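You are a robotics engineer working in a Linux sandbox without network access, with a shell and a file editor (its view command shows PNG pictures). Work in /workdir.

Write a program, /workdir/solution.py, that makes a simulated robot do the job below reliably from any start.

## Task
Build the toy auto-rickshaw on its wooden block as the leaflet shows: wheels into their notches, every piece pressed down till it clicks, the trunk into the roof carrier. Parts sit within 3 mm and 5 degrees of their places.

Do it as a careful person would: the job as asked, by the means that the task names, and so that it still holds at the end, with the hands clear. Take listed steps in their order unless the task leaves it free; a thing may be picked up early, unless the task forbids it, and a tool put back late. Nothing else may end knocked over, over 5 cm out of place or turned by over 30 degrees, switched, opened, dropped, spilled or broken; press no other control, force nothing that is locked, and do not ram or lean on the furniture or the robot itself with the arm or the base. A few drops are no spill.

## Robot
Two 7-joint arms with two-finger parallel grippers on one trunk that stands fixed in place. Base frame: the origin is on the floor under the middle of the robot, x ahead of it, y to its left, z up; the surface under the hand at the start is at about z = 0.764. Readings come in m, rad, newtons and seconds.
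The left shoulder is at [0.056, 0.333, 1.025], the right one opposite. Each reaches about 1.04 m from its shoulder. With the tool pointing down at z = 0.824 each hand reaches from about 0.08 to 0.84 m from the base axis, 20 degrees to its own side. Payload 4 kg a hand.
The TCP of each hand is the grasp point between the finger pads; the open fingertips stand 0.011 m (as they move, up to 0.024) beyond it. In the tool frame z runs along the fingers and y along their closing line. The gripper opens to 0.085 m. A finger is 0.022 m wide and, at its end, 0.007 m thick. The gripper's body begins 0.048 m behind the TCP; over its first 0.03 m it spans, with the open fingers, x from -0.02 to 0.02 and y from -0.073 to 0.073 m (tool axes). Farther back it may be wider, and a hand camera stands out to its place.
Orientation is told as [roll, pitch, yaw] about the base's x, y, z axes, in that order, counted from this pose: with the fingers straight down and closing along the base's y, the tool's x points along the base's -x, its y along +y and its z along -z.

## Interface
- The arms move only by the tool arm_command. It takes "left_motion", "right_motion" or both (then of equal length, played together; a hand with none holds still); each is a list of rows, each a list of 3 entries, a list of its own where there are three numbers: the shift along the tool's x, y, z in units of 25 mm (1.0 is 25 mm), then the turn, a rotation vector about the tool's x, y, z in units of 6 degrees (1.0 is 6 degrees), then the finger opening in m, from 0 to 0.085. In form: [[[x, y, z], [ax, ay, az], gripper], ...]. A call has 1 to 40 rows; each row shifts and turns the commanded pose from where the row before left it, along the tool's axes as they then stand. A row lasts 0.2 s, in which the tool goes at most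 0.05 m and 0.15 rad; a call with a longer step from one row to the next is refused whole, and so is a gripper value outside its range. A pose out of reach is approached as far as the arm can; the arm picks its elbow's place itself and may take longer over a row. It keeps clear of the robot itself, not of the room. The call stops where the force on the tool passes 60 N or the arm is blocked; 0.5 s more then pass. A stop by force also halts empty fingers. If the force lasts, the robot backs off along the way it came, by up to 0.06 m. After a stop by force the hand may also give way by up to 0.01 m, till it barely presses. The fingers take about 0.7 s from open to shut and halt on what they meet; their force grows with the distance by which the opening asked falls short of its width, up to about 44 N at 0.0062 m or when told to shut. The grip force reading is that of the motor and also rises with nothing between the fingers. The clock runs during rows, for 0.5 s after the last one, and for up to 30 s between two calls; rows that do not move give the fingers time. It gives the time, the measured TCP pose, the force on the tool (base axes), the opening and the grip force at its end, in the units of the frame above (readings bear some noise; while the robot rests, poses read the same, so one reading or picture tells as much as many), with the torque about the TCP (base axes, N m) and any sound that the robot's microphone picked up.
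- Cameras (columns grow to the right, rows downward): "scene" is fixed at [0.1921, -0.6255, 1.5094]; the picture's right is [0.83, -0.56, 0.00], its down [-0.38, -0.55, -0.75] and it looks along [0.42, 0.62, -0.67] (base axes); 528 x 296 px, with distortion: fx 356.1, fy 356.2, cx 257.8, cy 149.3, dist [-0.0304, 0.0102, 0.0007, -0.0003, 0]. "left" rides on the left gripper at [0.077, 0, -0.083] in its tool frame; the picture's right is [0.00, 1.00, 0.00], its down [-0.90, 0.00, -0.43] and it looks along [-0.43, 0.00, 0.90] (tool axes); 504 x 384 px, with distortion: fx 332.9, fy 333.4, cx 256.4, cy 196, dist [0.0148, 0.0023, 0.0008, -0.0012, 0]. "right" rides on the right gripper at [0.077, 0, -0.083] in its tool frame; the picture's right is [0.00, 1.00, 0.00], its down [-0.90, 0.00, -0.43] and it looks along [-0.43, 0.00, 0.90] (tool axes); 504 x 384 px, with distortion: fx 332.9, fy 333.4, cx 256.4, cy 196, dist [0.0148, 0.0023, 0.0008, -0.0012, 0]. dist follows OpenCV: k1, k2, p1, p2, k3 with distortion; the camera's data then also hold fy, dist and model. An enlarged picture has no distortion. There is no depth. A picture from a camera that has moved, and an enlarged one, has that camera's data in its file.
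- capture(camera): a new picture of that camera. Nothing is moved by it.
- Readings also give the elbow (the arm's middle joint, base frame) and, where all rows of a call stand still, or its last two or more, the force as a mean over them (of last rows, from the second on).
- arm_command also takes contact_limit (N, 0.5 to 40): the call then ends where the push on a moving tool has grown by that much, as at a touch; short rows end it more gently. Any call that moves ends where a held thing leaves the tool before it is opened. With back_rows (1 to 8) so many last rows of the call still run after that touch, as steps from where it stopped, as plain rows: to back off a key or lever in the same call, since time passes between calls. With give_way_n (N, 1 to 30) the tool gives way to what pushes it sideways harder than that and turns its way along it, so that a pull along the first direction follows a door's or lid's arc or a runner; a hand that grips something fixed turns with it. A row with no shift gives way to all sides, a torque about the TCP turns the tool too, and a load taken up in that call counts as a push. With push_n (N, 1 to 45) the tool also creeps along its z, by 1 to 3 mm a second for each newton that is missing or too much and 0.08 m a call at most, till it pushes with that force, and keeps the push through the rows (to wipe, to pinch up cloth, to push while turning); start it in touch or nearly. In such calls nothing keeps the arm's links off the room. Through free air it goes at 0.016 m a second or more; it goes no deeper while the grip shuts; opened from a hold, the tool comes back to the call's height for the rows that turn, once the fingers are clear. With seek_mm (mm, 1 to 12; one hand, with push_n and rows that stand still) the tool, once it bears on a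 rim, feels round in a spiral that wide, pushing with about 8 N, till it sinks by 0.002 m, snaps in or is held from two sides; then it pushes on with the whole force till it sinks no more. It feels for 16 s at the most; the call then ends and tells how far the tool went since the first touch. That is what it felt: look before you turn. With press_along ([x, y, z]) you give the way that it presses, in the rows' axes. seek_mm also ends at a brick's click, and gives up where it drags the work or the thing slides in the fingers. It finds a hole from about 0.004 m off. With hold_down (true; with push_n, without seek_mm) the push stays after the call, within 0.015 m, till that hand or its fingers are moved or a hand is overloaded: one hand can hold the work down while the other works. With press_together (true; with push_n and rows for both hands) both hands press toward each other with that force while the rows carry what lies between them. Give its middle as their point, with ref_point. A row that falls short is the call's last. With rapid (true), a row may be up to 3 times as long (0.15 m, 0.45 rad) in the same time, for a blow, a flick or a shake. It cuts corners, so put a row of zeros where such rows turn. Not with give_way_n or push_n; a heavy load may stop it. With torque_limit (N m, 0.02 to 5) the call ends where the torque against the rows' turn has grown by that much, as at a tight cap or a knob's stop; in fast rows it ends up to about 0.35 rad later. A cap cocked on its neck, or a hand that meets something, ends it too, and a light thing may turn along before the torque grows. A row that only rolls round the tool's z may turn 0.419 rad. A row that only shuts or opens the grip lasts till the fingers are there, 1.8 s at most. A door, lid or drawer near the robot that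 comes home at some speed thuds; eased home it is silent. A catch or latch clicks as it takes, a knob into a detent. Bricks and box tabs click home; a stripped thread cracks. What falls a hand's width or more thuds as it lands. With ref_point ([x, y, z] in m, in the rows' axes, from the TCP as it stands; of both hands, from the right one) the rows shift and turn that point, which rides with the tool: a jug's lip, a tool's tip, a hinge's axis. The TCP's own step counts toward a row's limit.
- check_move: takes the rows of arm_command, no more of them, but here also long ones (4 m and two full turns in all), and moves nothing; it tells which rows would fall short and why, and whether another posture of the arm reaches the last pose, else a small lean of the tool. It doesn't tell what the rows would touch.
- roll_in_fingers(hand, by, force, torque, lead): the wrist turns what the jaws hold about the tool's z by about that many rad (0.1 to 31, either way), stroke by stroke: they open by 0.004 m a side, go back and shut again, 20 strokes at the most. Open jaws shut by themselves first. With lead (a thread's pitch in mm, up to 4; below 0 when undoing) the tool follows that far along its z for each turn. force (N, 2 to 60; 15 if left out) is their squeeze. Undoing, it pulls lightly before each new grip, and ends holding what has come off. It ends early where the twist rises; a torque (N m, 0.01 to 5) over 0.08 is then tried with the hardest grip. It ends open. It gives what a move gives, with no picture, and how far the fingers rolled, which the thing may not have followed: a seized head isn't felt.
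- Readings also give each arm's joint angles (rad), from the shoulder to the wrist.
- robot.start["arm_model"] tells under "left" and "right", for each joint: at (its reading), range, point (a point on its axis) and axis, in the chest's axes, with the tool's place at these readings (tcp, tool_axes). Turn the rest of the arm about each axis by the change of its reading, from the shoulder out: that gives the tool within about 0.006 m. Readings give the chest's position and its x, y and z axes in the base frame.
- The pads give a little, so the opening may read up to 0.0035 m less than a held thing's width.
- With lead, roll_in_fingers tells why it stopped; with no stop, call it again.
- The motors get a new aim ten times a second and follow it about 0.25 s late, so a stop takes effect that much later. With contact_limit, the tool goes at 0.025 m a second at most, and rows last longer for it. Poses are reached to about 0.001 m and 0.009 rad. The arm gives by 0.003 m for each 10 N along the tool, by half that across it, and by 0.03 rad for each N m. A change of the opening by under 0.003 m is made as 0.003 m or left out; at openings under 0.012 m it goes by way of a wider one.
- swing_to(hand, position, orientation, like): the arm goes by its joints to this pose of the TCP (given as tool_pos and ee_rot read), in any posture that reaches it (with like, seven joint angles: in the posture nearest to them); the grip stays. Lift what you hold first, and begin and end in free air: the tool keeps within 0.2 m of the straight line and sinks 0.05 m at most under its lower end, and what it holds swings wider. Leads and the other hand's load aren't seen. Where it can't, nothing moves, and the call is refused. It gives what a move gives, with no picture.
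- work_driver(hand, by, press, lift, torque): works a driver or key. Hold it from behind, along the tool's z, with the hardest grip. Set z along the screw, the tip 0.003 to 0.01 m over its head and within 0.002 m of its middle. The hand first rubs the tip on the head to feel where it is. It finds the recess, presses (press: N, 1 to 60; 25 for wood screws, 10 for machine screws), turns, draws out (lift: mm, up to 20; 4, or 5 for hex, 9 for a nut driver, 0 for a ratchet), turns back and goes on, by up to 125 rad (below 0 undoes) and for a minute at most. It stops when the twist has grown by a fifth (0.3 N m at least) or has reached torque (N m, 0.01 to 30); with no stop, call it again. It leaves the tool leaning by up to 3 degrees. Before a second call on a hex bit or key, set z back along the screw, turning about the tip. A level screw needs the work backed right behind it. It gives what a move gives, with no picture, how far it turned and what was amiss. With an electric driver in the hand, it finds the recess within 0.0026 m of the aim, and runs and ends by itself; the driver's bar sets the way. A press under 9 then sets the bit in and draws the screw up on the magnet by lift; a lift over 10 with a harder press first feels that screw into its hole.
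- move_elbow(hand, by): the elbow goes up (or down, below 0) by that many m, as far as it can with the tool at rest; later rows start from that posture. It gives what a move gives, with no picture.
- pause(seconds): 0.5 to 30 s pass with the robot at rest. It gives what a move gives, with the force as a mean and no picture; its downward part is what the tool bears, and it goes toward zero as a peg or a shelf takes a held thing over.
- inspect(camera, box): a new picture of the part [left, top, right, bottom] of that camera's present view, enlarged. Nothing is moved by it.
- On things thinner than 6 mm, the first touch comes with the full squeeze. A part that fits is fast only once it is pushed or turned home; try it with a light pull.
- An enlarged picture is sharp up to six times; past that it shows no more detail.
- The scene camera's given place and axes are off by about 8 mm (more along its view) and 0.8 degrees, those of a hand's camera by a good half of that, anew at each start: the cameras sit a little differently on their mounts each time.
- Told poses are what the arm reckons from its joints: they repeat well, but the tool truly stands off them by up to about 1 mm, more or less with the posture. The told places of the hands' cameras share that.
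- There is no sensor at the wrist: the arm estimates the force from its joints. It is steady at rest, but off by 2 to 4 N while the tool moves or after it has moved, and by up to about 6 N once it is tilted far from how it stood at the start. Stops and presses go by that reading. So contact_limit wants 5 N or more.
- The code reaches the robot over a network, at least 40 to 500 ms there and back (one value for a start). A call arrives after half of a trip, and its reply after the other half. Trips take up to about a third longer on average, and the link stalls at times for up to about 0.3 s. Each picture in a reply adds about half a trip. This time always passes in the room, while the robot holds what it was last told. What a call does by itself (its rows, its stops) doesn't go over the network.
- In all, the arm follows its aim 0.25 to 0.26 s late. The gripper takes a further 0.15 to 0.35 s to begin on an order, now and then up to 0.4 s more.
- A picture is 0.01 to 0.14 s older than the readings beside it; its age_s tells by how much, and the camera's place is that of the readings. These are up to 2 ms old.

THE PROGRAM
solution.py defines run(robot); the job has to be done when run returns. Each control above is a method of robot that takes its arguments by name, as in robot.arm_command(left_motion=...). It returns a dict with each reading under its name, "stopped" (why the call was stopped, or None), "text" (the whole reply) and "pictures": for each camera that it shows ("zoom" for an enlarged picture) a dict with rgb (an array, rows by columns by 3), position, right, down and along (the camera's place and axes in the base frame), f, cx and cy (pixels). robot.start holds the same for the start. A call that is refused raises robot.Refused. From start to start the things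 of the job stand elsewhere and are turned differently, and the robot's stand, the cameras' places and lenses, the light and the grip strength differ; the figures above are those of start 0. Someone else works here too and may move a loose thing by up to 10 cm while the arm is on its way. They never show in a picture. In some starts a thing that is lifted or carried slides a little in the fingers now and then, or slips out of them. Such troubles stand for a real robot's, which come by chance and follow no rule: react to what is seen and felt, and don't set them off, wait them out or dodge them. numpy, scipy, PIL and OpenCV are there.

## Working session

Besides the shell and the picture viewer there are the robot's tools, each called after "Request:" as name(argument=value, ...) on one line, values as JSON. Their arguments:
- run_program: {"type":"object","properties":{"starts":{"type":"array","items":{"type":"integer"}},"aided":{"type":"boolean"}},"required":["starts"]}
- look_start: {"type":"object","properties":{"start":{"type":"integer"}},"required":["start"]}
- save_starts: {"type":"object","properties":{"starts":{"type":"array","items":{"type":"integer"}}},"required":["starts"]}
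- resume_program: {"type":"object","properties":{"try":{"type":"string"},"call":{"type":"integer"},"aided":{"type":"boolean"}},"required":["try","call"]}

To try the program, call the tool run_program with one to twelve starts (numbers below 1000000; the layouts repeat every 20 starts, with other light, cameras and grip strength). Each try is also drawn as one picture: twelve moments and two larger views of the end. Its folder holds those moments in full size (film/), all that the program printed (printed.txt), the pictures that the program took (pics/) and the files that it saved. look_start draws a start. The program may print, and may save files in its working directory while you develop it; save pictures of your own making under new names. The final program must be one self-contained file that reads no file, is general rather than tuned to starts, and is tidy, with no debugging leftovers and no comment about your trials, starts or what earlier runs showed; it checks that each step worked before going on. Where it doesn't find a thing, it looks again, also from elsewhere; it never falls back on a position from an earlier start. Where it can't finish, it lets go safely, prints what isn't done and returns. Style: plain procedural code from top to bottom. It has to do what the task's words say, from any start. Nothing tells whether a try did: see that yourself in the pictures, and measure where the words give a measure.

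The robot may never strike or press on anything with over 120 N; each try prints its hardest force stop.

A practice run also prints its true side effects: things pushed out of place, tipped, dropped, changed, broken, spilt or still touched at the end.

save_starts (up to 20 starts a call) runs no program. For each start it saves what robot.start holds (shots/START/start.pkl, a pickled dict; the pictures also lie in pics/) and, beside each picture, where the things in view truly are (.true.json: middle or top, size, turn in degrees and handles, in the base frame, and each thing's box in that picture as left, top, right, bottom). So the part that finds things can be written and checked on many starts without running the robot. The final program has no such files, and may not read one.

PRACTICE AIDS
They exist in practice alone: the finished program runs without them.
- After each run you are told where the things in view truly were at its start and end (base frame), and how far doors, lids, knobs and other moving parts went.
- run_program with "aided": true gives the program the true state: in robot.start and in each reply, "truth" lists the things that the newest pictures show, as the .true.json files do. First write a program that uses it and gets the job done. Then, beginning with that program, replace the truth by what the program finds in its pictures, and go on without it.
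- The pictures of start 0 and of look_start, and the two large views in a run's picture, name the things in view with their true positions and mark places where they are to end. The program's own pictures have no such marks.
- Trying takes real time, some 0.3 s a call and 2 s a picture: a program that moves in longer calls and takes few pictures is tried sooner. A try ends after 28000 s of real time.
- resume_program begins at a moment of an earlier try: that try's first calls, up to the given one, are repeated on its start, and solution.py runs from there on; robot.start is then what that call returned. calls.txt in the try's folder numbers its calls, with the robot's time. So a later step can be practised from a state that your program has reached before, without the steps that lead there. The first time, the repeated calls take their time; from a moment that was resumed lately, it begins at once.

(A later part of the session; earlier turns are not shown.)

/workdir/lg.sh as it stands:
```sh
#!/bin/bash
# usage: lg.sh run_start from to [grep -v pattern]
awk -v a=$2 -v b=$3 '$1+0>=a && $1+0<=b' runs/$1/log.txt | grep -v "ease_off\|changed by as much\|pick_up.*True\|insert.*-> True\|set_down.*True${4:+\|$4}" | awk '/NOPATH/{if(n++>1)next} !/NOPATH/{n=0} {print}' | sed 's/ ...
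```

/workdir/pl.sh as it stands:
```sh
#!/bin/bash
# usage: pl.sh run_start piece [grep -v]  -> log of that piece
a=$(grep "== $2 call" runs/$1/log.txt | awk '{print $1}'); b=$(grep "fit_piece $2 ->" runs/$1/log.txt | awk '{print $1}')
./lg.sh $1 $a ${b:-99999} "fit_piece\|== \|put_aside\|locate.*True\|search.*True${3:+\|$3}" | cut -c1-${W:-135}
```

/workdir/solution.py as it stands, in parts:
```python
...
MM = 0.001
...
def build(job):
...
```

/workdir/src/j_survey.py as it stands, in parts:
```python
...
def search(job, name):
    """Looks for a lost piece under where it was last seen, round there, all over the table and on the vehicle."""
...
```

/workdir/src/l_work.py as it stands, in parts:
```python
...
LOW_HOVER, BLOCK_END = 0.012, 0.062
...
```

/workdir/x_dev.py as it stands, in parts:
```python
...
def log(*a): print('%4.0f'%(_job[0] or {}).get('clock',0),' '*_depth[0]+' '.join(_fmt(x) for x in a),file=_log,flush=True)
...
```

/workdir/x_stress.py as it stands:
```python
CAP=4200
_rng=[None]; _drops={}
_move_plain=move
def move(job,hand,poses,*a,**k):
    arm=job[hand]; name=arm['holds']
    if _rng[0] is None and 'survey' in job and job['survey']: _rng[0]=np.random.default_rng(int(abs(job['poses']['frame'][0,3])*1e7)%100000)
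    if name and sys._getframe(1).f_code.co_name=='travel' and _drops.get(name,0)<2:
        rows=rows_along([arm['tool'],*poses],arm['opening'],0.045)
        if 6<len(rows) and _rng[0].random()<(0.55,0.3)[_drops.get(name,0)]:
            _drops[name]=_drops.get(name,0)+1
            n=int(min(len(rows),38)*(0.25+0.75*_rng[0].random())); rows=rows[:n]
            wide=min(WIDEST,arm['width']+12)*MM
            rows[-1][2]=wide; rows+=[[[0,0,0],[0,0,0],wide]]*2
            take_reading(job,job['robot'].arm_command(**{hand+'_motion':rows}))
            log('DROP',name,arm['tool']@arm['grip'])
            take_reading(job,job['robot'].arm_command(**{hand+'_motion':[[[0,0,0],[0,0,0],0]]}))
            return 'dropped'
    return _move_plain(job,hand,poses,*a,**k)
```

```bash
cd /workdir && for r in 029_start265 028_start242 029_start273 029_start274; do ./pl.sh $r "roof carrier" | grep -v "stopped in\|track\|check_grip\|PLAN" | sed 's/push_down {}/push/; s/lower {contact_limit:/lower{/' | cut -c1-90 | tail -14; echo; done
```

```text
 964 lower {10} at [0.2 0.3 7.1] F [-0.9 0.2 5.1] w67.9 
 973 lower {10} at [0 0.7 6.9] F [-0.4 -0.3 5.3] w67.9 
 991 lower {10} at [-0.1 -0.8 7.0] F [0.4 2.4 3.2] w67.9 
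 999 lower {10} at [-1.0 1.1 6.9] F [-1.8 -1.5 4.4] w67.9 
1009 lower {10} at [1.6 0.2 6.9] F [0.6 0.4 2.5] w67.9 
1026 lower {10} at [-0.7 0.2 6.8] F [0.4 -1.8 4.5] w67.9 
1027 push at [-0.6 0.5 5.9] F [-0.9 -3.8 8.8] w67.9 
1029 push at [-0.6 0.5 5.6] F [-1.2 -4.6 13.3] w67.9 
1030 push at [-0.7 0.4 5.3] F [-0.5 -5.2 19.1] w67.9 
1032 push at [-0.9 0.3 4.2] F [-0.9 -5.6 23.1] w67.9 
1033 push at [-1.0 0.4 3.8] F [-2.1 -7.0 27.4] w67.9 
1035 push at [-1.0 0.6 3.4] F [-3.1 -7.9 31.0] w67.9 
1036 ! heard: snap
1036 push at [-1.3 0.6 -0.6] F [-3.6 -7.1 30.5] w67.9 

1252 press_home canopy -> left
1314 lower {10} at [-1.3 0.4 7.0] F [0.6 0.2 3.2] w54.0 
1327 lower {10} at [-0.3 0 7.0] F [-0.3 -0.9 3.4] w54.0 
1340 lower {10} at [-0.5 1.7 7.1] F [0.6 -1.9 3.5] w54.0 
1360 lower {10} at [-0.8 -0.9 7.0] F [-1.2 -0.8 3.7] w54.0 
1372 lower {10} at [-1.1 1.0 6.7] F [-1.1 -1.7 4.4] w54.0 
1374 push at [-1.1 1.0 6.3] F [-1.9 -2.7 8.2] w54.0 
1376 push at [-1.4 0.8 6.1] F [-3.2 -3.5 11.7] w54.0 
1378 push at [-1.4 1.0 5.7] F [-4.4 -4.9 16.3] w54.0 
1380 push at [-1.4 1.1 4.5] F [-5.5 -5.9 19.7] w54.0 
1382 push at [-1.7 1.5 4.0] F [-6.8 -6.7 23.9] w54.0 
1384 ! heard: snap
1384 push at [-2.1 1.6 0.6] F [-5.3 -7.0 24.5] w54.0 

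 823 press_home canopy -> left
 861 lower {10} at [-0.7 0.2 6.2] F [0.9 -0.8 3.4] w67.8 
 862 push at [-0.5 0.3 5.2] F [-0.6 -1.2 7.8] w67.8 
 864 push at [-0.5 0.3 4.4] F [-1.5 -1.9 10.7] w67.8 
 866 push at [-0.7 0.2 3.7] F [-2.6 -3.0 14.2] w67.8 
 867 ! heard: snap
 867 push at [-1.0 0.3 0.7] F [-3.7 -3.5 15.6] w67.8 

1398 press_home canopy -> left
1444 lower {10} at [0.1 -0.1 6.3] F [-1.0 -0.5 7.2] w68.0 
1446 push at [0.1 0.4 5.8] F [-2.1 -1.5 11.0] w68.0 
1447 push at [0 0.1 5.0] F [-3.2 -2.5 15.3] w68.0 
1449 push at [-0.2 0.2 4.1] F [-2.2 -2.5 18.6] w68.0 
1451 push at [-0.1 0.4 3.6] F [-3.5 -3.5 22.7] w68.0 
1453 ! heard: snap
1453 push at [-0.3 0.4 0.9] F [-3.7 -3.7 24.2] w68.0 
```

```bash
cd /workdir && grep -n "caught" src/*.py | cut -c1-170; sed -n 134,146p src/b_models.py; python - <<'EOF'
import glob,re
for f in sorted(glob.glob('/workdir/runs/02[6-9]_start*/log.txt')+glob.glob('/workdir/runs/031_start*/log.txt')):
    seq=[]
    for l in open(f):
        m=re.search(r'PLAN (.*?) <(.*?)> (\w) w(\d+).*tilt (\S+) (tip.*?\))',l)
        if m: name=m[1]; seq=[]; plan=(f.split('/')[3],l.split()[0],m[3],m[4],m[5],m[6])
        m=re.search(r' (lower|move) \{contact_limit:10\} at \[(.*?)\]',l)
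        if m: seq.append('(%s)'%m[2].replace(',',''))
        m=re.search(r' insert .* -> (\w+)',l)
        if m and len(seq)>1 and 'door' in name: print(name,*plan,m[1],len(seq),*seq[:4],'..',seq[-1])
EOF
```

```text
src/b_models.py:135:def piece(model, place, pocket, pinches, twins=(np.eye(4),), clicks=True, caught=5.2):
src/b_models.py:139:    caught: the height over its place below which it has surely got past the rim."""
src/b_models.py:141:                caught=(caught if clicks else 3) * MM)
src/b_models.py:183:                          [(1, 68, 54, (0, 13.3)), (0, 68, 54, (0, 13.3))], HALF_TURN, caught=6.8),
src/l_work.py:146:        return np.hypot(x, y) < 0.003 and z < KIT[name]["caught"] and alike(name, T, home) < 9
src/l_work.py:168:        firm = entry["place"][0, 3] < BLOCK_END and arm["tool"][2, 3] < goal[2, 3] + entry["caught"]
src/l_work.py:173:    return arm["tool"][2, 3] < goal[2, 3] + entry["caught"]

def piece(model, place, pocket, pinches, twins=(np.eye(4),), clicks=True, caught=5.2):
    """place and pocket: where the origin goes and where the board keeps it. twins: turns that leave it the same.

    A pinch is (closing axis, x range, y range, z range): a box whose two faces across that axis the pads may hold.
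    caught: the height over its place below which it has surely got past the rim."""
    return dict(model=model, place=offset(*place), pocket=offset(*pocket), pinches=pinches, twins=twins, clicks=clicks,
                caught=(caught if clicks else 3) * MM)


DOOR_PINCHES = [(1, 85, 5, (0, 81)), (2, (32, 43), 5, (0, 81)), (2, (-43, -32), 5, (0, 81))]
KIT = {
    "rear axle": piece(axle_model, (-85.3, 0, -4.8), (-65.3, 145, -8),
left door 026_start163 1234 l 5 0>0 tip(-0 0 57) True 2 (0.9 4.3 14.4) (0.6 0.1 8.1) .. (0.6 0.1 8.1)
right door 026_start164 672 l 5 0>0 tip(-0 0 57) True 2 (0.4 -0.1 8.8) (-0.4 -0.0 7.4) .. (-0.4 -0.0 7.4)
left door 026_start164 725 l 5 15>15 tip(4 0 60) True 6 (0.3 0.9 6.9) (0.8 0.3 7.1) (0.8 2.0 6.7) (-0.5 -1.7 11.9) .. (-2.5 1.0 2.7)
right door 026_start227 1069 l 5 0>0 tip(-0 0 57) True 2 (0.1 -0.9 9.6) (0.5 -0.8 6.0) .. (0.5 -0.8 6.0)
left door 026_start227 1133 l 5 0>0 tip(-0 0 57) True 3 (0.1 -0.1 11.2) (-0.2 3.1 10.2) (0.2 2.2 3.3) .. (0.2 2.2 3.3)
right door 027_start227 1030 l 5 0>0 tip(-0 0 57) True 4 (1.6 -1.0 5.6) (1.1 -0.9 5.6) (0.5 2.2 8.8) (1.6 -2.0 3.1) .. (1.6 -2.0 3.1)
right door 027_start233 683 l 5 0>0 tip(-0 0 57) True 2 (0.7 -0.6 9.3) (0.6 -0.7 10.7) .. (0.6 -0.7 10.7)
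left door 027_start237 990 r 5 23>30 tip(3 0 65) True 7 (0.5 0.7 8.8) (0.2 0.2 9.1) (0.6 1.5 9.5) (1.1 -2.3 6.9) .. (-0.0 0.6 4.6)
right door 027_start238 762 l 5 0>0 tip(-0 0 57) True 2 (-0.0 0.9 7.9) (1.6 -0.3 2.9) .. (1.6 -0.3 2.9)
left door 028_start242 1053 l 5 30>30 tip(-8 0 65) True 5 (0.1 0.7 7.0) (-0.1 0.3 6.7) (-0.0 1.5 6.8) (-0.0 -1.0 7.7) .. (-2.0 0.9 2.3)
right door 028_start245 836 l 5 0>0 tip(-0 0 57) False 14 (-1.3 0.1 8.1) (-0.5 0.4 8.9) (-0.9 1.8 9.9) (-0.6 -2.1 9.5) .. (0.8 2.7 12.2)
left door 029_start260 1092 l 5 0>0 tip(-0 0 57) True 2 (1.0 0.5 6.9) (-1.0 0.9 4.7) .. (-1.0 0.9 4.7)
```

```bash
cd /workdir && export OMP_NUM_THREADS=1 && python - <<'EOF'
def sub(p,a,b):
    s=open(p).read(); assert s.count(a)==1,(p,a,s.count(a)); open(p,'w').write(s.replace(a,b))
p='src/b_models.py'
sub(p,'clicks=True, caught=5.2):','clicks=True, tight=False):')
sub(p,'''    caught: the height over its place below which it has surely got past the rim."""''','''    tight: its peg enters only under a firm push. Lower than caught over its place, it has got past the rim."""''')
sub(p,'caught=(caught if clicks else 3) * MM)','tight=tight, caught=(5.2 if clicks else 3) * MM)')
sub(p,'HALF_TURN, caught=6.8)','HALF_TURN, tight=True)')
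p='src/l_work.py'
sub(p,'''        firm = entry["place"][0, 3] < BLOCK_END and arm["tool"][2, 3] < goal[2, 3] + entry["caught"]
''','''        entering = arm["tool"][2, 3] < goal[2, 3] + (0.008 if entry["tight"] else entry["caught"])
        firm = entering and entry["place"][0, 3] < BLOCK_END
''')
EOF
awk 'length>120' src/*.py; cat t44.py; ./build.sh x_dev.py x_stress.py; python -m pyflakes solution.py 2>&1 | head
```

```text
import resource,os
import tracemalloc
import numpy,scipy.optimize,scipy.spatial,scipy.ndimage,cv2
print('imports',rss())
from t42 import *
import h as H
print('harness',rss()); tracemalloc.start()
def mark(t):
    c,p=tracemalloc.get_traced_memory(); print('%-28s rss %d traced %d peak %d'%(t,rss(),c/1e6,p/1e6),flush=True); tracemalloc.reset_peak()
job,V=load_dump('027',231); mark('load')
print({k:(getattr(v,'shape',0),getattr(v,'dtype',0)) for k,v in job['survey'][0].items() if getattr(v,'size',0)>1000})
L=job['poses']['leaflet']; t=time.time(); find_leaflet(job,job['survey'][-2:]); print(distance_between(L,job['poses']['leaflet']),time.time()-t); mark('leaflet')
outlooks(frame_model); mark('outlooks')
for l in open('runs/027_start231/log.txt'):
    if 'fit_piece' in l: continue
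    m=re.match(r' *(\d+) +track v(\d+)',l)
    p=re.search(r'== (.*) call',l)
    if p: name=p[1]; new=True
    if m and new:
        new=False
        i=int(m[2]); state(job,V,i); mark('vehicle'); job['right']['holds']=job['left']['holds']=None
        if name in('mudguard','passenger seat','cowl'): locate_=colour_spots(job,name,job['survey']); c=locate_[0]; fit_anywise(job,name,c,views_of(job,name,c,job['survey']),4); job['poses']=dict(V[i]['poses']); mark(' find')
        V.clear(); plan_move(job,name); mark(' plan '+name)
python3.13: No module named pyflakes
```

```bash
cd /workdir && export OMP_NUM_THREADS=1 && cat > build.sh <<'EOF'
#!/bin/bash
# usage: build.sh [extra files] -> solution.py ; extras are loaded from their files, so such a build is never self-contained
cd /workdir; python - "$@" <<'PY'
import glob,sys
parts=[open(f).read().strip('\n') for f in sorted(glob.glob('src/*.py'))]
parts+=["exec(compile(open('/workdir/%s').read(), '%s', 'exec'))"%(f,f) for f in sys.argv[1:]]
open('solution.py','w').write('\n\n\n'.join(parts)+'\n')
PY
EOF
timeout 550 python t44.py 2>&1 | tail -32 | cut -c1-100 | grep -v vehicle; ./build.sh; tail -3 solution.py
cp -r src src_033
```

```text
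 plan front wheel            rss 202 traced 85 peak 94
 plan floor                  rss 210 traced 89 peak 113
 find                        rss 220 traced 96 peak 147
 plan mudguard               rss 220 traced 95 peak 102
 plan driver seat            rss 230 traced 99 peak 106
 find                        rss 226 traced 104 peak 155
 plan passenger seat         rss 235 traced 107 peak 141
 plan headlamp               rss 239 traced 109 peak 115
 plan handlebar              rss 243 traced 111 peak 123
 plan rear shell             rss 243 traced 114 peak 149
 find                        rss 252 traced 119 peak 171
 plan cowl                   rss 268 traced 121 peak 142
 plan windscreen             rss 269 traced 124 peak 140
 plan right door             rss 269 traced 125 peak 133
 plan left door              rss 271 traced 127 peak 135
 plan canopy                 rss 276 traced 128 peak 142
 plan roof carrier           rss 282 traced 133 peak 145
 plan trunk                  rss 291 traced 135 peak 148
        park(job, hand)
    missing = [name for name in KIT if name not in job["fitted"]]
    print("Not fitted: " + ", ".join(missing) if missing else "The rickshaw is built.")
```

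Request:
run_program(starts=[320,321,322,323,325,326,327,328,329,330,332,336])

```text
start 320: the program ran to its end; ended at 1272 s after 638 calls; force stops 0; side effects: none; picture: runs/033_start320/film.png
truly, at the start (base frame, m): rear axle middle [0.685, 0.071, 0.797], turned -90.0 degrees; front wheel middle [0.624, -0.064, 0.797], turned -4.0 degrees; toy trunk middle [0.585, -0.37, 0.793], turned -90.0 degrees; toy floor middle [0.49, 0.28, 0.798], turned -90.0 degrees; front mudguard middle [0.402, 0.128, 0.783], turned 154.0 degrees; toy headlamp middle [0.605, 0.189, 0.789], turned -90.0 degrees; passenger seat middle [0.596, 0.456, 0.789], turned 85.0 degrees; driver seat middle [0.761, 0.44, 0.78], turned 49.0 degrees; toy handlebar middle [0.605, 0.245, 0.806], turned -90.0 degrees; front cowl middle [0.788, -0.264, 0.772], turned 14.0 degrees; toy windscreen middle [0.665, -0.225, 0.796], turned -90.0 degrees; rear shell middle [0.665, -0.359, 0.821], turned -90.0 degrees; grille door middle [0.71, 0.36, 0.817], turned -90.0 degrees; grille door middle [0.67, 0.36, 0.817], turned -90.0 degrees; toy canopy middle [0.49, -0.273, 0.792], turned -90.0 degrees; roof carrier middle [0.732, -0.109, 0.783], turned 156.0 degrees
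truly, at the end (base frame, m): rear axle middle [0.541, 0.089, 0.8], turned -90.0 degrees; front wheel middle [0.541, -0.101, 0.8], turned -90.0 degrees; toy trunk middle [0.54, 0.068, 0.933], turned 90.0 degrees; toy floor middle [0.541, 0.039, 0.824], turned -90.0 degrees; front mudguard middle [0.541, -0.092, 0.82], turned -90.0 degrees; toy headlamp middle [0.541, -0.095, 0.85], turned -90.0 degrees; passenger seat middle [0.541, 0.082, 0.84], turned -90.0 degrees; driver seat middle [0.541, -0.003, 0.824], turned -90.0 degrees; toy handlebar middle [0.541, -0.026, 0.841], turned -90.0 degrees; front cowl middle [0.541, -0.043, 0.836], turned -90.0 degrees; toy windscreen middle [0.541, -0.043, 0.881], turned -90.0 degrees; rear shell middle [0.541, 0.095, 0.856], turned -90.0 degrees; grille door middle [0.589, 0.012, 0.852], turned -90.0 degrees; grille door middle [0.493, 0.012, 0.852], turned 90.0 degrees; toy canopy middle [0.541, 0.036, 0.917], turned -90.0 degrees; roof carrier middle [0.541, 0.069, 0.92], turned -90.0 degrees
The rickshaw is built.

start 321: the program ran to its end; ended at 1220 s after 691 calls; force stops 0; side effects: none; picture: runs/033_start321/film.png
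truly, at the start (base frame, m): rear axle middle [0.848, -0.079, 0.789], turned -2.0 degrees; front wheel middle [0.49, -0.168, 0.797], turned 132.0 degrees; toy trunk middle [0.573, -0.517, 0.786], turned -142.0 degrees; toy floor middle [0.54, 0.18, 0.798], turned -90.0 degrees; front mudguard middle [0.71, 0.054, 0.794], turned 104.0 degrees; toy headlamp middle [0.655, 0.089, 0.789], turned -90.0 degrees; passenger seat middle [0.655, 0.282, 0.804], turned -90.0 degrees; driver seat middle [0.578, 0.348, 0.78], turned 90.0 degrees; toy handlebar middle [0.655, 0.145, 0.806], turned -90.0 degrees; front cowl middle [0.715, -0.375, 0.801], turned -90.0 degrees; toy windscreen middle [0.715, -0.325, 0.796], turned -90.0 degrees; rear shell middle [0.715, -0.459, 0.821], turned -90.0 degrees; grille door middle [0.76, 0.26, 0.817], turned -90.0 degrees; grille door middle [0.72, 0.26, 0.817], turned -90.0 degrees; toy canopy middle [0.54, -0.373, 0.792], turned -90.0 degrees; roof carrier middle [0.715, -0.225, 0.783], turned -90.0 degrees
truly, at the end (base frame, m): rear axle middle [0.592, -0.01, 0.8], turned 90.0 degrees; front wheel middle [0.591, -0.2, 0.8], turned -90.0 degrees; toy trunk middle [0.592, -0.03, 0.933], turned -90.0 degrees; toy floor middle [0.592, -0.06, 0.824], turned -90.0 degrees; front mudguard middle [0.592, -0.191, 0.82], turned -90.0 degrees; toy headlamp middle [0.592, -0.194, 0.85], turned -90.0 degrees; passenger seat middle [0.592, -0.017, 0.84], turned -90.0 degrees; driver seat middle [0.592, -0.102, 0.824], turned -90.0 degrees; toy handlebar middle [0.592, -0.125, 0.841], turned -91.0 degrees; front cowl middle [0.592, -0.142, 0.836], turned -90.0 degrees; toy windscreen middle [0.592, -0.142, 0.881], turned -90.0 degrees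; rear shell middle [0.592, -0.004, 0.856], turned -90.0 degrees; grille door middle [0.64, -0.088, 0.852], turned -90.0 degrees; grille door middle [0.544, -0.087, 0.852], turned -90.0 degrees; toy canopy middle [0.592, -0.063, 0.917], turned -90.0 degrees; roof carrier middle [0.592, -0.03, 0.92], turned 90.0 degrees
The rickshaw is built.

start 322: the program ran to its end; ended at 990 s after 573 calls; force stops 0; side effects: none; picture: runs/033_start322/film.png
truly, at the start (base frame, m): rear axle middle [0.735, 0.121, 0.797], turned -90.0 degrees; front wheel middle [0.698, 0.184, 0.797], turned -22.0 degrees; toy trunk middle [0.635, -0.32, 0.793], turned -90.0 degrees; toy floor middle [0.54, 0.33, 0.798], turned -90.0 degrees; front mudguard middle [0.436, 0.014, 0.782], turned -83.0 degrees; toy headlamp middle [0.655, 0.239, 0.789], turned -90.0 degrees; passenger seat middle [0.655, 0.432, 0.804], turned -90.0 degrees; driver seat middle [0.655, 0.35, 0.788], turned -90.0 degrees; toy handlebar middle [0.655, 0.295, 0.806], turned -90.0 degrees; front cowl middle [0.715, -0.225, 0.801], turned -90.0 degrees; toy windscreen middle [0.715, -0.175, 0.796], turned -90.0 degrees; rear shell middle [0.715, -0.309, 0.821], turned -90.0 degrees; grille door middle [0.76, 0.41, 0.817], turned -90.0 degrees; grille door middle [0.72, 0.41, 0.817], turned -90.0 degrees; toy canopy middle [0.54, -0.223, 0.792], turned -90.0 degrees; roof carrier middle [0.763, -0.062, 0.783], turned 167.0 degrees
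truly, at the end (base frame, m): rear axle middle [0.591, 0.14, 0.8], turned -90.0 degrees; front wheel middle [0.591, -0.05, 0.8], turned 90.0 degrees; toy trunk middle [0.591, 0.121, 0.933], turned -90.0 degrees; toy floor middle [0.591, 0.09, 0.824], turned -90.0 degrees; front mudguard middle [0.591, -0.041, 0.82], turned -90.0 degrees; toy headlamp middle [0.591, -0.043, 0.85], turned -90.0 degrees; passenger seat middle [0.592, 0.133, 0.84], turned -90.0 degrees; driver seat middle [0.591, 0.048, 0.824], turned -90.0 degrees; toy handlebar middle [0.591, 0.025, 0.841], turned -90.0 degrees; front cowl middle [0.591, 0.009, 0.836], turned -91.0 degrees; toy windscreen middle [0.591, 0.009, 0.881], turned -90.0 degrees; rear shell middle [0.592, 0.147, 0.856], turned -90.0 degrees; grille door middle [0.639, 0.063, 0.852], turned 90.0 degrees; grille door middle [0.543, 0.063, 0.852], turned -90.0 degrees; toy canopy middle [0.592, 0.088, 0.917], turned -90.0 degrees; roof carrier middle [0.592, 0.12, 0.92], turned -90.0 degrees
The rickshaw is built.

start 323: the program ran to its end; ended at 1547 s after 704 calls; force stops 0; side effects: none; picture: runs/033_start323/film.png
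truly, at the start (base frame, m): rear axle middle [0.635, -0.029, 0.797], turned -90.0 degrees; front wheel middle [0.399, -0.099, 0.797], turned 174.0 degrees; toy trunk middle [0.496, -0.525, 0.785], turned 78.0 degrees; toy floor middle [0.44, 0.18, 0.798], turned -90.0 degrees; front mudguard middle [0.595, 0.053, 0.794], turned 57.0 degrees; toy headlamp middle [0.563, -0.188, 0.783], turned -109.0 degrees; passenger seat middle [0.555, 0.282, 0.804], turned -90.0 degrees; driver seat middle [0.724, 0.27, 0.776], turned -7.0 degrees; toy handlebar middle [0.555, 0.145, 0.806], turned -90.0 degrees; front cowl middle [0.741, -0.391, 0.772], turned 12.0 degrees; toy windscreen middle [0.615, -0.325, 0.796], turned -90.0 degrees; rear shell middle [0.615, -0.459, 0.821], turned -90.0 degrees; grille door middle [0.66, 0.26, 0.817], turned -90.0 degrees; grille door middle [0.62, 0.26, 0.817], turned -90.0 degrees; toy canopy middle [0.44, -0.372, 0.792], turned -90.0 degrees; roof carrier middle [0.676, -0.241, 0.783], turned -4.0 degrees
truly, at the end (base frame, m): rear axle middle [0.492, -0.009, 0.8], turned -90.0 degrees; front wheel middle [0.49, -0.199, 0.8], turned 90.0 degrees; toy trunk middle [0.492, -0.029, 0.933], turned -90.0 degrees; toy floor middle [0.492, -0.059, 0.824], turned -90.0 degrees; front mudguard middle [0.491, -0.19, 0.82], turned -90.0 degrees; toy headlamp middle [0.491, -0.193, 0.85], turned -90.0 degrees; passenger seat middle [0.492, -0.016, 0.84], turned -90.0 degrees; driver seat middle [0.491, -0.101, 0.824], turned -90.0 degrees; toy handlebar middle [0.491, -0.124, 0.841], turned -90.0 degrees; front cowl middle [0.491, -0.141, 0.836], turned -90.0 degrees; toy windscreen middle [0.491, -0.141, 0.881], turned -90.0 degrees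; rear shell middle [0.492, -0.003, 0.856], turned -90.0 degrees; grille door middle [0.539, -0.087, 0.852], turned -90.0 degrees; grille door middle [0.443, -0.086, 0.852], turned -91.0 degrees; toy canopy middle [0.492, -0.062, 0.917], turned -90.0 degrees; roof carrier middle [0.492, -0.029, 0.92], turned -90.0 degrees
The rickshaw is built.

start 325: the program ran to its end; ended at 1059 s after 601 calls; force stops 0; side effects: none; picture: runs/033_start325/film.png
truly, at the start (base frame, m): rear axle middle [0.635, 0.121, 0.797], turned -90.0 degrees; front wheel middle [0.587, 0.011, 0.797], turned 44.0 degrees; toy trunk middle [0.535, -0.32, 0.793], turned -90.0 degrees; toy floor middle [0.44, 0.33, 0.798], turned -90.0 degrees; front mudguard middle [0.635, 0.22, 0.794], turned -90.0 degrees; toy headlamp middle [0.555, 0.239, 0.789], turned -90.0 degrees; passenger seat middle [0.726, 0.455, 0.789], turned 0.0 degrees; driver seat middle [0.555, 0.35, 0.788], turned -90.0 degrees; toy handlebar middle [0.555, 0.295, 0.806], turned -90.0 degrees; front cowl middle [0.738, -0.251, 0.772], turned -176.0 degrees; toy windscreen middle [0.615, -0.175, 0.796], turned -90.0 degrees; rear shell middle [0.615, -0.309, 0.821], turned -90.0 degrees; grille door middle [0.66, 0.41, 0.817], turned -90.0 degrees; grille door middle [0.62, 0.41, 0.817], turned -90.0 degrees; toy canopy middle [0.44, -0.223, 0.792], turned -90.0 degrees; roof carrier middle [0.682, -0.03, 0.782], turned 117.0 degrees
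truly, at the end (base frame, m): rear axle middle [0.491, 0.141, 0.8], turned -90.0 degrees; front wheel middle [0.492, -0.049, 0.8], turned 90.0 degrees; toy trunk middle [0.491, 0.12, 0.934], turned 90.0 degrees; toy floor middle [0.491, 0.091, 0.824], turned -90.0 degrees; front mudguard middle [0.491, -0.04, 0.82], turned -90.0 degrees; toy headlamp middle [0.491, -0.043, 0.85], turned -90.0 degrees; passenger seat middle [0.491, 0.134, 0.84], turned -90.0 degrees; driver seat middle [0.491, 0.049, 0.824], turned -90.0 degrees; toy handlebar middle [0.491, 0.026, 0.841], turned 90.0 degrees; front cowl middle [0.491, 0.009, 0.836], turned -90.0 degrees; toy windscreen middle [0.491, 0.009, 0.881], turned -90.0 degrees; rear shell middle [0.491, 0.147, 0.856], turned -90.0 degrees; grille door middle [0.539, 0.063, 0.852], turned -90.0 degrees; grille door middle [0.443, 0.064, 0.852], turned 90.0 degrees; toy canopy middle [0.491, 0.088, 0.917], turned -90.0 degrees; roof carrier middle [0.491, 0.121, 0.921], turned -90.0 degrees
The rickshaw is built.

start 326: the program ran to its end; ended at 1582 s after 741 calls; force stops 0; side effects: none; picture: runs/033_start326/film.png
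truly, at the start (base frame, m): rear axle middle [0.685, -0.029, 0.797], turned -90.0 degrees; front wheel middle [0.63, -0.114, 0.797], turned 44.0 degrees; toy trunk middle [0.568, -0.521, 0.782], turned -180.0 degrees; toy floor middle [0.49, 0.18, 0.798], turned -90.0 degrees; front mudguard middle [0.671, 0.049, 0.793], turned 165.0 degrees; toy headlamp middle [0.605, 0.089, 0.789], turned -90.0 degrees; passenger seat middle [0.605, 0.282, 0.804], turned -90.0 degrees; toy handlebar middle [0.605, 0.145, 0.806], turned -90.0 degrees; front cowl middle [0.77, -0.431, 0.777], turned 0.0 degrees; toy windscreen middle [0.665, -0.325, 0.796], turned -90.0 degrees; rear shell middle [0.665, -0.459, 0.821], turned -90.0 degrees; grille door middle [0.71, 0.26, 0.817], turned -90.0 degrees; grille door middle [0.67, 0.26, 0.817], turned -90.0 degrees; toy canopy middle [0.483, -0.386, 0.792], turned -15.0 degrees; roof carrier middle [0.621, -0.236, 0.783], turned -91.0 degrees; toy frame middle [0.54, -0.092, 0.797], turned -90.0 degrees
truly, at the end (base frame, m): rear axle middle [0.542, -0.009, 0.8], turned 90.0 degrees; front wheel middle [0.541, -0.199, 0.8], turned 90.0 degrees; toy trunk middle [0.541, -0.028, 0.933], turned -90.0 degrees; toy floor middle [0.542, -0.059, 0.824], turned -90.0 degrees; front mudguard middle [0.542, -0.19, 0.82], turned -90.0 degrees; toy headlamp middle [0.542, -0.192, 0.85], turned -90.0 degrees; passenger seat middle [0.542, -0.016, 0.84], turned -90.0 degrees; toy handlebar middle [0.542, -0.124, 0.841], turned 90.0 degrees; front cowl middle [0.542, -0.14, 0.836], turned -90.0 degrees; toy windscreen middle [0.542, -0.14, 0.881], turned -90.0 degrees; rear shell middle [0.542, -0.002, 0.856], turned -90.0 degrees;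 grille door middle [0.59, -0.086, 0.852], turned -89.0 degrees; grille door middle [0.494, -0.086, 0.852], turned 90.0 degrees; toy canopy middle [0.542, -0.061, 0.917], turned -90.0 degrees; roof carrier middle [0.542, -0.029, 0.92], turned -90.0 degrees; toy frame middle [0.542, -0.09, 0.797], turned -90.0 degrees
truly, parts that move: right tool box catch turns from 0 (shut) to 100 (open) degrees: 0 at the start, 0 to 0 on the way, 0 at the end
The rickshaw is built.

start 327: the program ran to its end; ended at 1179 s after 659 calls; force stops 0; side effects: none; picture: runs/033_start327/film.png
truly, at the start (base frame, m): rear axle middle [0.685, 0.021, 0.797], turned -90.0 degrees; front wheel middle [0.62, -0.049, 0.797], turned -131.0 degrees; toy trunk middle [0.585, -0.42, 0.793], turned -90.0 degrees; toy floor middle [0.49, 0.23, 0.798], turned -90.0 degrees; front mudguard middle [0.676, 0.094, 0.793], turned 34.0 degrees; toy headlamp middle [0.605, 0.139, 0.789], turned -90.0 degrees; passenger seat middle [0.605, 0.332, 0.804], turned -90.0 degrees; driver seat middle [0.765, 0.289, 0.78], turned 0.0 degrees; toy handlebar middle [0.605, 0.195, 0.806], turned -90.0 degrees; front cowl middle [0.665, -0.325, 0.801], turned -90.0 degrees; toy windscreen middle [0.665, -0.275, 0.796], turned -90.0 degrees; rear shell middle [0.665, -0.409, 0.821], turned -90.0 degrees; grille door middle [0.71, 0.31, 0.817], turned -90.0 degrees; grille door middle [0.67, 0.31, 0.817], turned -90.0 degrees; toy canopy middle [0.49, -0.323, 0.792], turned -90.0 degrees; roof carrier middle [0.665, -0.175, 0.783], turned -90.0 degrees
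truly, at the end (base frame, m): rear axle middle [0.541, 0.041, 0.8], turned -90.0 degrees; front wheel middle [0.541, -0.149, 0.8], turned -90.0 degrees; toy trunk middle [0.542, 0.021, 0.933], turned 90.0 degrees; toy floor middle [0.541, -0.009, 0.824], turned -90.0 degrees; front mudguard middle [0.541, -0.14, 0.82], turned -90.0 degrees; toy headlamp middle [0.541, -0.143, 0.85], turned -90.0 degrees; passenger seat middle [0.542, 0.034, 0.84], turned -90.0 degrees; driver seat middle [0.541, -0.051, 0.824], turned -90.0 degrees; toy handlebar middle [0.541, -0.074, 0.841], turned -90.0 degrees; front cowl middle [0.541, -0.091, 0.836], turned -90.0 degrees; toy windscreen middle [0.541, -0.091, 0.881], turned -91.0 degrees; rear shell middle [0.542, 0.047, 0.856], turned -90.0 degrees; grille door middle [0.589, -0.036, 0.852], turned 90.0 degrees; grille door middle [0.493, -0.036, 0.852], turned -90.0 degrees; toy canopy middle [0.542, -0.012, 0.917], turned -90.0 degrees; roof carrier middle [0.542, 0.021, 0.92], turned -90.0 degrees
The rickshaw is built.

start 328: the program ran to its end; ended at 1198 s after 677 calls; force stops 0; side effects: none; picture: runs/033_start328/film.png
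truly, at the start (base frame, m): rear axle middle [0.749, 0.135, 0.797], turned 179.0 degrees; front wheel middle [0.783, -0.027, 0.781], turned 44.0 degrees; toy trunk middle [0.59, -0.225, 0.793], turned 93.0 degrees; toy floor middle [0.49, 0.33, 0.798], turned -90.0 degrees; front mudguard middle [0.662, 0.187, 0.792], turned 130.0 degrees; toy headlamp middle [0.496, 0.498, 0.773], turned -31.0 degrees; passenger seat middle [0.605, 0.432, 0.804], turned -90.0 degrees; driver seat middle [0.766, 0.462, 0.778], turned -11.0 degrees; toy handlebar middle [0.605, 0.295, 0.806], turned -90.0 degrees; front cowl middle [0.665, -0.225, 0.801], turned -90.0 degrees; toy windscreen middle [0.665, -0.175, 0.796], turned -90.0 degrees; rear shell middle [0.665, -0.309, 0.821], turned -90.0 degrees; grille door middle [0.71, 0.41, 0.817], turned -90.0 degrees; grille door middle [0.67, 0.41, 0.817], turned -90.0 degrees; toy canopy middle [0.49, -0.223, 0.792], turned -90.0 degrees; roof carrier middle [0.665, -0.075, 0.783], turned -90.0 degrees
truly, at the end (base frame, m): rear axle middle [0.542, 0.14, 0.8], turned 90.0 degrees; front wheel middle [0.542, -0.049, 0.8], turned 90.0 degrees; toy trunk middle [0.541, 0.12, 0.933], turned -90.0 degrees; toy floor middle [0.541, 0.091, 0.824], turned -90.0 degrees; front mudguard middle [0.541, -0.04, 0.82], turned -90.0 degrees; toy headlamp middle [0.541, -0.043, 0.85], turned -90.0 degrees; passenger seat middle [0.541, 0.134, 0.84], turned -90.0 degrees; driver seat middle [0.541, 0.049, 0.824], turned -90.0 degrees; toy handlebar middle [0.541, 0.026, 0.841], turned -90.0 degrees; front cowl middle [0.541, 0.009, 0.836], turned -90.0 degrees; toy windscreen middle [0.541, 0.009, 0.881], turned -90.0 degrees; rear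 shell middle [0.542, 0.147, 0.856], turned -90.0 degrees; grille door middle [0.589, 0.064, 0.852], turned 90.0 degrees; grille door middle [0.493, 0.064, 0.852], turned -90.0 degrees; toy canopy middle [0.541, 0.088, 0.917], turned -90.0 degrees; roof carrier middle [0.541, 0.121, 0.92], turned -90.0 degrees
The rickshaw is built.

start 329: the program ran to its end; ended at 1028 s after 585 calls; force stops 0; side effects: none; picture: runs/033_start329/film.png
truly, at the start (base frame, m): rear axle middle [0.685, -0.029, 0.797], turned -90.0 degrees; front wheel middle [0.638, -0.119, 0.797], turned -12.0 degrees; toy trunk middle [0.531, -0.521, 0.782], turned 180.0 degrees; toy floor middle [0.49, 0.18, 0.798], turned -90.0 degrees; front mudguard middle [0.731, 0.082, 0.794], turned 114.0 degrees; toy headlamp middle [0.605, 0.089, 0.789], turned -90.0 degrees; passenger seat middle [0.605, 0.282, 0.804], turned -90.0 degrees; driver seat middle [0.769, 0.231, 0.778], turned -9.0 degrees; toy handlebar middle [0.605, 0.145, 0.806], turned -90.0 degrees; front cowl middle [0.665, -0.375, 0.801], turned -90.0 degrees; toy windscreen middle [0.665, -0.325, 0.796], turned -90.0 degrees; rear shell middle [0.665, -0.459, 0.821], turned -90.0 degrees; grille door middle [0.71, 0.26, 0.817], turned -90.0 degrees; grille door middle [0.67, 0.26, 0.817], turned -90.0 degrees; toy canopy middle [0.49, -0.373, 0.792], turned -90.0 degrees; roof carrier middle [0.734, -0.203, 0.782], turned 5.0 degrees
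truly, at the end (base frame, m): rear axle middle [0.542, -0.01, 0.8], turned 90.0 degrees; front wheel middle [0.54, -0.2, 0.8], turned -91.0 degrees; toy trunk middle [0.542, -0.031, 0.933], turned -90.0 degrees; toy floor middle [0.541, -0.06, 0.824], turned -90.0 degrees; front mudguard middle [0.54, -0.191, 0.82], turned -91.0 degrees; toy headlamp middle [0.54, -0.193, 0.85], turned -91.0 degrees; passenger seat middle [0.541, -0.017, 0.84], turned -90.0 degrees; driver seat middle [0.541, -0.102, 0.824], turned 89.0 degrees; toy handlebar middle [0.54, -0.125, 0.841], turned 89.0 degrees; front cowl middle [0.54, -0.141, 0.836], turned -90.0 degrees; toy windscreen middle [0.54, -0.141, 0.881], turned -91.0 degrees; rear shell middle [0.542, -0.003, 0.856], turned -90.0 degrees; grille door middle [0.589, -0.087, 0.852], turned -90.0 degrees; grille door middle [0.493, -0.086, 0.852], turned 89.0 degrees; toy canopy middle [0.541, -0.062, 0.917], turned -90.0 degrees; roof carrier middle [0.541, -0.03, 0.92], turned -90.0 degrees
The rickshaw is built.

start 330: the program ran to its end; ended at 1191 s after 648 calls; force stops 0; side effects: none; picture: runs/033_start330/film.png
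truly, at the start (base frame, m): rear axle middle [0.685, -0.029, 0.797], turned -90.0 degrees; front wheel middle [0.734, -0.132, 0.797], turned 177.0 degrees; toy trunk middle [0.585, -0.47, 0.793], turned -90.0 degrees; toy floor middle [0.49, 0.18, 0.798], turned -90.0 degrees; front mudguard middle [0.668, 0.07, 0.794], turned 130.0 degrees; toy headlamp middle [0.605, 0.089, 0.789], turned -90.0 degrees; passenger seat middle [0.605, 0.282, 0.804], turned -90.0 degrees; driver seat middle [0.605, 0.2, 0.788], turned -90.0 degrees; toy handlebar middle [0.605, 0.145, 0.806], turned -90.0 degrees; front cowl middle [0.783, -0.392, 0.772], turned -3.0 degrees; toy windscreen middle [0.665, -0.325, 0.796], turned -90.0 degrees; rear shell middle [0.665, -0.459, 0.821], turned -90.0 degrees; grille door middle [0.71, 0.26, 0.817], turned -90.0 degrees; grille door middle [0.67, 0.26, 0.817], turned -90.0 degrees; toy canopy middle [0.49, -0.373, 0.792], turned -90.0 degrees; roof carrier middle [0.631, -0.182, 0.783], turned -63.0 degrees
truly, at the end (base frame, m): rear axle middle [0.542, -0.009, 0.8], turned -90.0 degrees; front wheel middle [0.541, -0.199, 0.8], turned 90.0 degrees; toy trunk middle [0.541, -0.029, 0.933], turned 90.0 degrees; toy floor middle [0.542, -0.059, 0.824], turned -90.0 degrees; front mudguard middle [0.542, -0.19, 0.82], turned -90.0 degrees; toy headlamp middle [0.542, -0.193, 0.85], turned -89.0 degrees; passenger seat middle [0.542, -0.016, 0.84], turned -90.0 degrees; driver seat middle [0.542, -0.101, 0.824], turned 90.0 degrees; toy handlebar middle [0.542, -0.124, 0.841], turned 90.0 degrees; front cowl middle [0.542, -0.141, 0.836], turned -90.0 degrees; toy windscreen middle [0.542, -0.141, 0.881], turned -90.0 degrees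; rear shell middle [0.542, -0.003, 0.856], turned -90.0 degrees; grille door middle [0.59, -0.086, 0.852], turned -90.0 degrees; grille door middle [0.494, -0.086, 0.852], turned 90.0 degrees; toy canopy middle [0.541, -0.062, 0.917], turned -90.0 degrees; roof carrier middle [0.541, -0.029, 0.92], turned -90.0 degrees
The rickshaw is built.

start 332: the program ran to its end; ended at 1265 s after 609 calls; force stops 0; side effects: none; picture: runs/033_start332/film.png
truly, at the start (base frame, m): rear axle middle [0.635, 0.071, 0.797], turned -90.0 degrees; front wheel middle [0.691, -0.028, 0.797], turned 4.0 degrees; toy trunk middle [0.535, -0.37, 0.793], turned -90.0 degrees; toy floor middle [0.44, 0.28, 0.798], turned -90.0 degrees; front mudguard middle [0.677, 0.142, 0.791], turned -170.0 degrees; toy headlamp middle [0.555, 0.189, 0.789], turned -90.0 degrees; passenger seat middle [0.555, 0.382, 0.804], turned -90.0 degrees; driver seat middle [0.555, 0.3, 0.788], turned -90.0 degrees; toy handlebar middle [0.555, 0.245, 0.806], turned -90.0 degrees; front cowl middle [0.729, -0.287, 0.777], turned 0.0 degrees; toy windscreen middle [0.615, -0.225, 0.796], turned -90.0 degrees; rear shell middle [0.615, -0.359, 0.821], turned -90.0 degrees; grille door middle [0.66, 0.36, 0.817], turned -90.0 degrees; grille door middle [0.62, 0.36, 0.817], turned -90.0 degrees; toy canopy middle [0.44, -0.273, 0.792], turned -90.0 degrees; roof carrier middle [0.687, -0.139, 0.783], turned 50.0 degrees
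truly, at the end (base frame, m): rear axle middle [0.491, 0.091, 0.8], turned -90.0 degrees; front wheel middle [0.491, -0.099, 0.8], turned -90.0 degrees; toy trunk middle [0.492, 0.071, 0.934], turned 90.0 degrees; toy floor middle [0.491, 0.041, 0.824], turned -90.0 degrees; front mudguard middle [0.491, -0.09, 0.82], turned -90.0 degrees; toy headlamp middle [0.491, -0.093, 0.85], turned -90.0 degrees; passenger seat middle [0.491, 0.084, 0.84], turned -90.0 degrees; driver seat middle [0.491, -0.001, 0.824], turned -90.0 degrees; toy handlebar middle [0.491, -0.024, 0.841], turned -90.0 degrees; front cowl middle [0.491, -0.041, 0.836], turned -90.0 degrees; toy windscreen middle [0.491, -0.041, 0.881], turned -90.0 degrees; rear shell middle [0.491, 0.097, 0.856], turned -91.0 degrees; grille door middle [0.539, 0.014, 0.852], turned -90.0 degrees; grille door middle [0.443, 0.014, 0.852], turned 90.0 degrees; toy canopy middle [0.491, 0.038, 0.917], turned -90.0 degrees; roof carrier middle [0.491, 0.071, 0.92], turned 90.0 degrees
The rickshaw is built.

start 336: the program ran to its end; ended at 1101 s after 654 calls; force stops 0; side effects: none; picture: runs/033_start336/film.png
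truly, at the start (base frame, m): rear axle middle [0.735, -0.079, 0.797], turned -90.0 degrees; front wheel middle [0.502, -0.203, 0.797], turned -128.0 degrees; toy trunk middle [0.635, -0.52, 0.793], turned -90.0 degrees; toy floor middle [0.54, 0.13, 0.798], turned -90.0 degrees; front mudguard middle [0.711, 0.006, 0.794], turned 89.0 degrees; toy headlamp middle [0.655, 0.039, 0.789], turned -90.0 degrees; passenger seat middle [0.655, 0.232, 0.804], turned -90.0 degrees; driver seat middle [0.748, 0.301, 0.778], turned 70.0 degrees; toy handlebar middle [0.655, 0.095, 0.806], turned -90.0 degrees; front cowl middle [0.715, -0.425, 0.801], turned -90.0 degrees; toy windscreen middle [0.715, -0.375, 0.796], turned -90.0 degrees; rear shell middle [0.715, -0.509, 0.821], turned -90.0 degrees; grille door middle [0.76, 0.21, 0.817], turned -90.0 degrees; grille door middle [0.72, 0.21, 0.817], turned -90.0 degrees; toy canopy middle [0.539, -0.354, 0.792], turned -3.0 degrees; roof carrier middle [0.789, -0.284, 0.783], turned -165.0 degrees
truly, at the end (base frame, m): rear axle middle [0.592, -0.061, 0.8], turned -90.0 degrees; front wheel middle [0.592, -0.25, 0.8], turned -90.0 degrees; toy trunk middle [0.592, -0.08, 0.934], turned 91.0 degrees; toy floor middle [0.592, -0.111, 0.824], turned -90.0 degrees; front mudguard middle [0.591, -0.242, 0.82], turned -90.0 degrees; toy headlamp middle [0.591, -0.244, 0.85], turned -90.0 degrees; passenger seat middle [0.592, -0.068, 0.84], turned -90.0 degrees; driver seat middle [0.591, -0.153, 0.824], turned -90.0 degrees; toy handlebar middle [0.591, -0.176, 0.841], turned -90.0 degrees; front cowl middle [0.591, -0.192, 0.836], turned -90.0 degrees; toy windscreen middle [0.591, -0.192, 0.881], turned -90.0 degrees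; rear shell middle [0.592, -0.054, 0.856], turned -90.0 degrees; grille door middle [0.64, -0.138, 0.852], turned -90.0 degrees; grille door middle [0.544, -0.137, 0.852], turned -91.0 degrees; toy canopy middle [0.592, -0.113, 0.917], turned -90.0 degrees; roof carrier middle [0.592, -0.081, 0.92], turned -90.0 degrees
The rickshaw is built.
```

```bash
cd /workdir && wc -l solution.py && grep -n "exec(\|open(\|pickle\|truth\|imwrite\|np.load\|np.save" solution.py; ls; ls runs | tail -15; ls runs/033_start320 | head; for d in runs/033_start*; do echo $d; cat $d/printed.txt | tail -5; done
```

```text
2640 solution.py
a.txt
b.txt
base0.py
base1.py
build.sh
bundle.pkl
bundle.py
cache
cal13.pkl
calib0.py
dl.sh
fitm.py
h.py
lg.sh
log.txt
mont.py
o0.txt
o1
o1.txt
o2
ortho.py
params.json
pics
pl.sh
pm.py
rect.py
res.sh
runs
shots
show.py
solution.py
src
src_016
src_019
src_020
src_022
src_023
src_026
src_027
src_028
src_029
src_031
src_033
st.py
start0
stitch.py
sv.py
t1.py
t10.py
t11.py
t12.py
t13.py
t14.py
t15.py
t16.py
t17.py
t18.py
t19.py
t2.py
t20.py
t21.py
t22.py
t23.py
t24.py
t25.py
t26.py
t27.py
t28.py
t29.py
t3.py
t30.py
t31.py
t32.py
t33.py
t34.py
t35.py
t36.py
t37.py
t4.py
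t40.py
t41.py
t42.py
t43.py
t44.py
t45.py
t46.py
t47.py
t48.py
t49.py
t5.py
t50.py
t51.py
t52.py
t53.py
t54.py
t55.py
t56.py
t57.py
t58.py
t59.py
t6.py
t60.py
t61.py
t7.py
t8.py
t9.py
tab.py
tab.txt
tidy1.py
x_cfg.py
x_collect.py
x_dev.py
x_exp.py
x_res.py
x_stress.py
x_study.py
x_tr.py
031_start313
031_start317
032_start310
033_start320
033_start321
033_start322
033_start323
033_start325
033_start326
033_start327
033_start328
033_start329
033_start330
033_start332
033_start336
calls.txt
film
film.png
pics
printed.txt
solution.py
runs/033_start320
The rickshaw is built.
runs/033_start321
The rickshaw is built.
runs/033_start322
The rickshaw is built.
runs/033_start323
The rickshaw is built.
runs/033_start325
The rickshaw is built.
runs/033_start326
The rickshaw is built.
runs/033_start327
The rickshaw is built.
runs/033_start328
The rickshaw is built.
runs/033_start329
The rickshaw is built.
runs/033_start330
The rickshaw is built.
runs/033_start332
The rickshaw is built.
runs/033_start336
The rickshaw is built.
```

```bash
cd /workdir && cat build.sh && diff -r src src_033 && echo same_src; head -40 runs/033_start326/calls.txt; wc -l runs/033_start*/calls.txt
```

```text
#!/bin/bash
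# usage: build.sh [extra files] -> solution.py ; extras are loaded from their files, so such a build is never self-contained
cd /workdir; python - "$@" <<'PY'
import glob,sys
parts=[open(f).read().strip('\n') for f in sorted(glob.glob('src/*.py'))]
parts+=["exec(compile(open('/workdir/%s').read(), '%s', 'exec'))"%(f,f) for f in sys.argv[1:]]
open('solution.py','w').write('\n\n\n'.join(parts)+'\n')
PY
same_src
1 9.2 s arm_command
2 13.3 s arm_command
3 13.7 s inspect
4 16.9 s arm_command
5 17.3 s inspect
6 20.5 s arm_command
7 20.9 s inspect
8 28.2 s arm_command
9 28.5 s inspect
10 31.6 s arm_command
11 32.0 s inspect
12 36.2 s arm_command
13 36.6 s inspect
14 40.0 s arm_command
15 40.4 s inspect
16 43.1 s arm_command
17 43.4 s inspect
18 46.2 s arm_command
19 46.5 s inspect
20 49.1 s arm_command
21 49.5 s inspect
22 52.1 s arm_command
23 52.5 s inspect
24 58.0 s arm_command
25 63.2 s arm_command
26 63.7 s inspect
27 66.7 s arm_command
28 67.1 s inspect
29 73.5 s arm_command
30 73.9 s inspect
31 77.0 s arm_command
32 77.4 s inspect
33 81.9 s arm_command
34 82.2 s inspect
35 85.7 s arm_command
36 86.1 s inspect
37 88.6 s arm_command
38 89.0 s inspect
39 91.7 s arm_command
40 92.0 s inspect
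   638 runs/033_start320/calls.txt
   691 runs/033_start321/calls.txt
   573 runs/033_start322/calls.txt
   704 runs/033_start323/calls.txt
   601 runs/033_start325/calls.txt
   741 runs/033_start326/calls.txt
   659 runs/033_start327/calls.txt
   677 runs/033_start328/calls.txt
   585 runs/033_start329/calls.txt
   648 runs/033_start330/calls.txt
   609 runs/033_start332/calls.txt
   654 runs/033_start336/calls.txt
  7780 total
```

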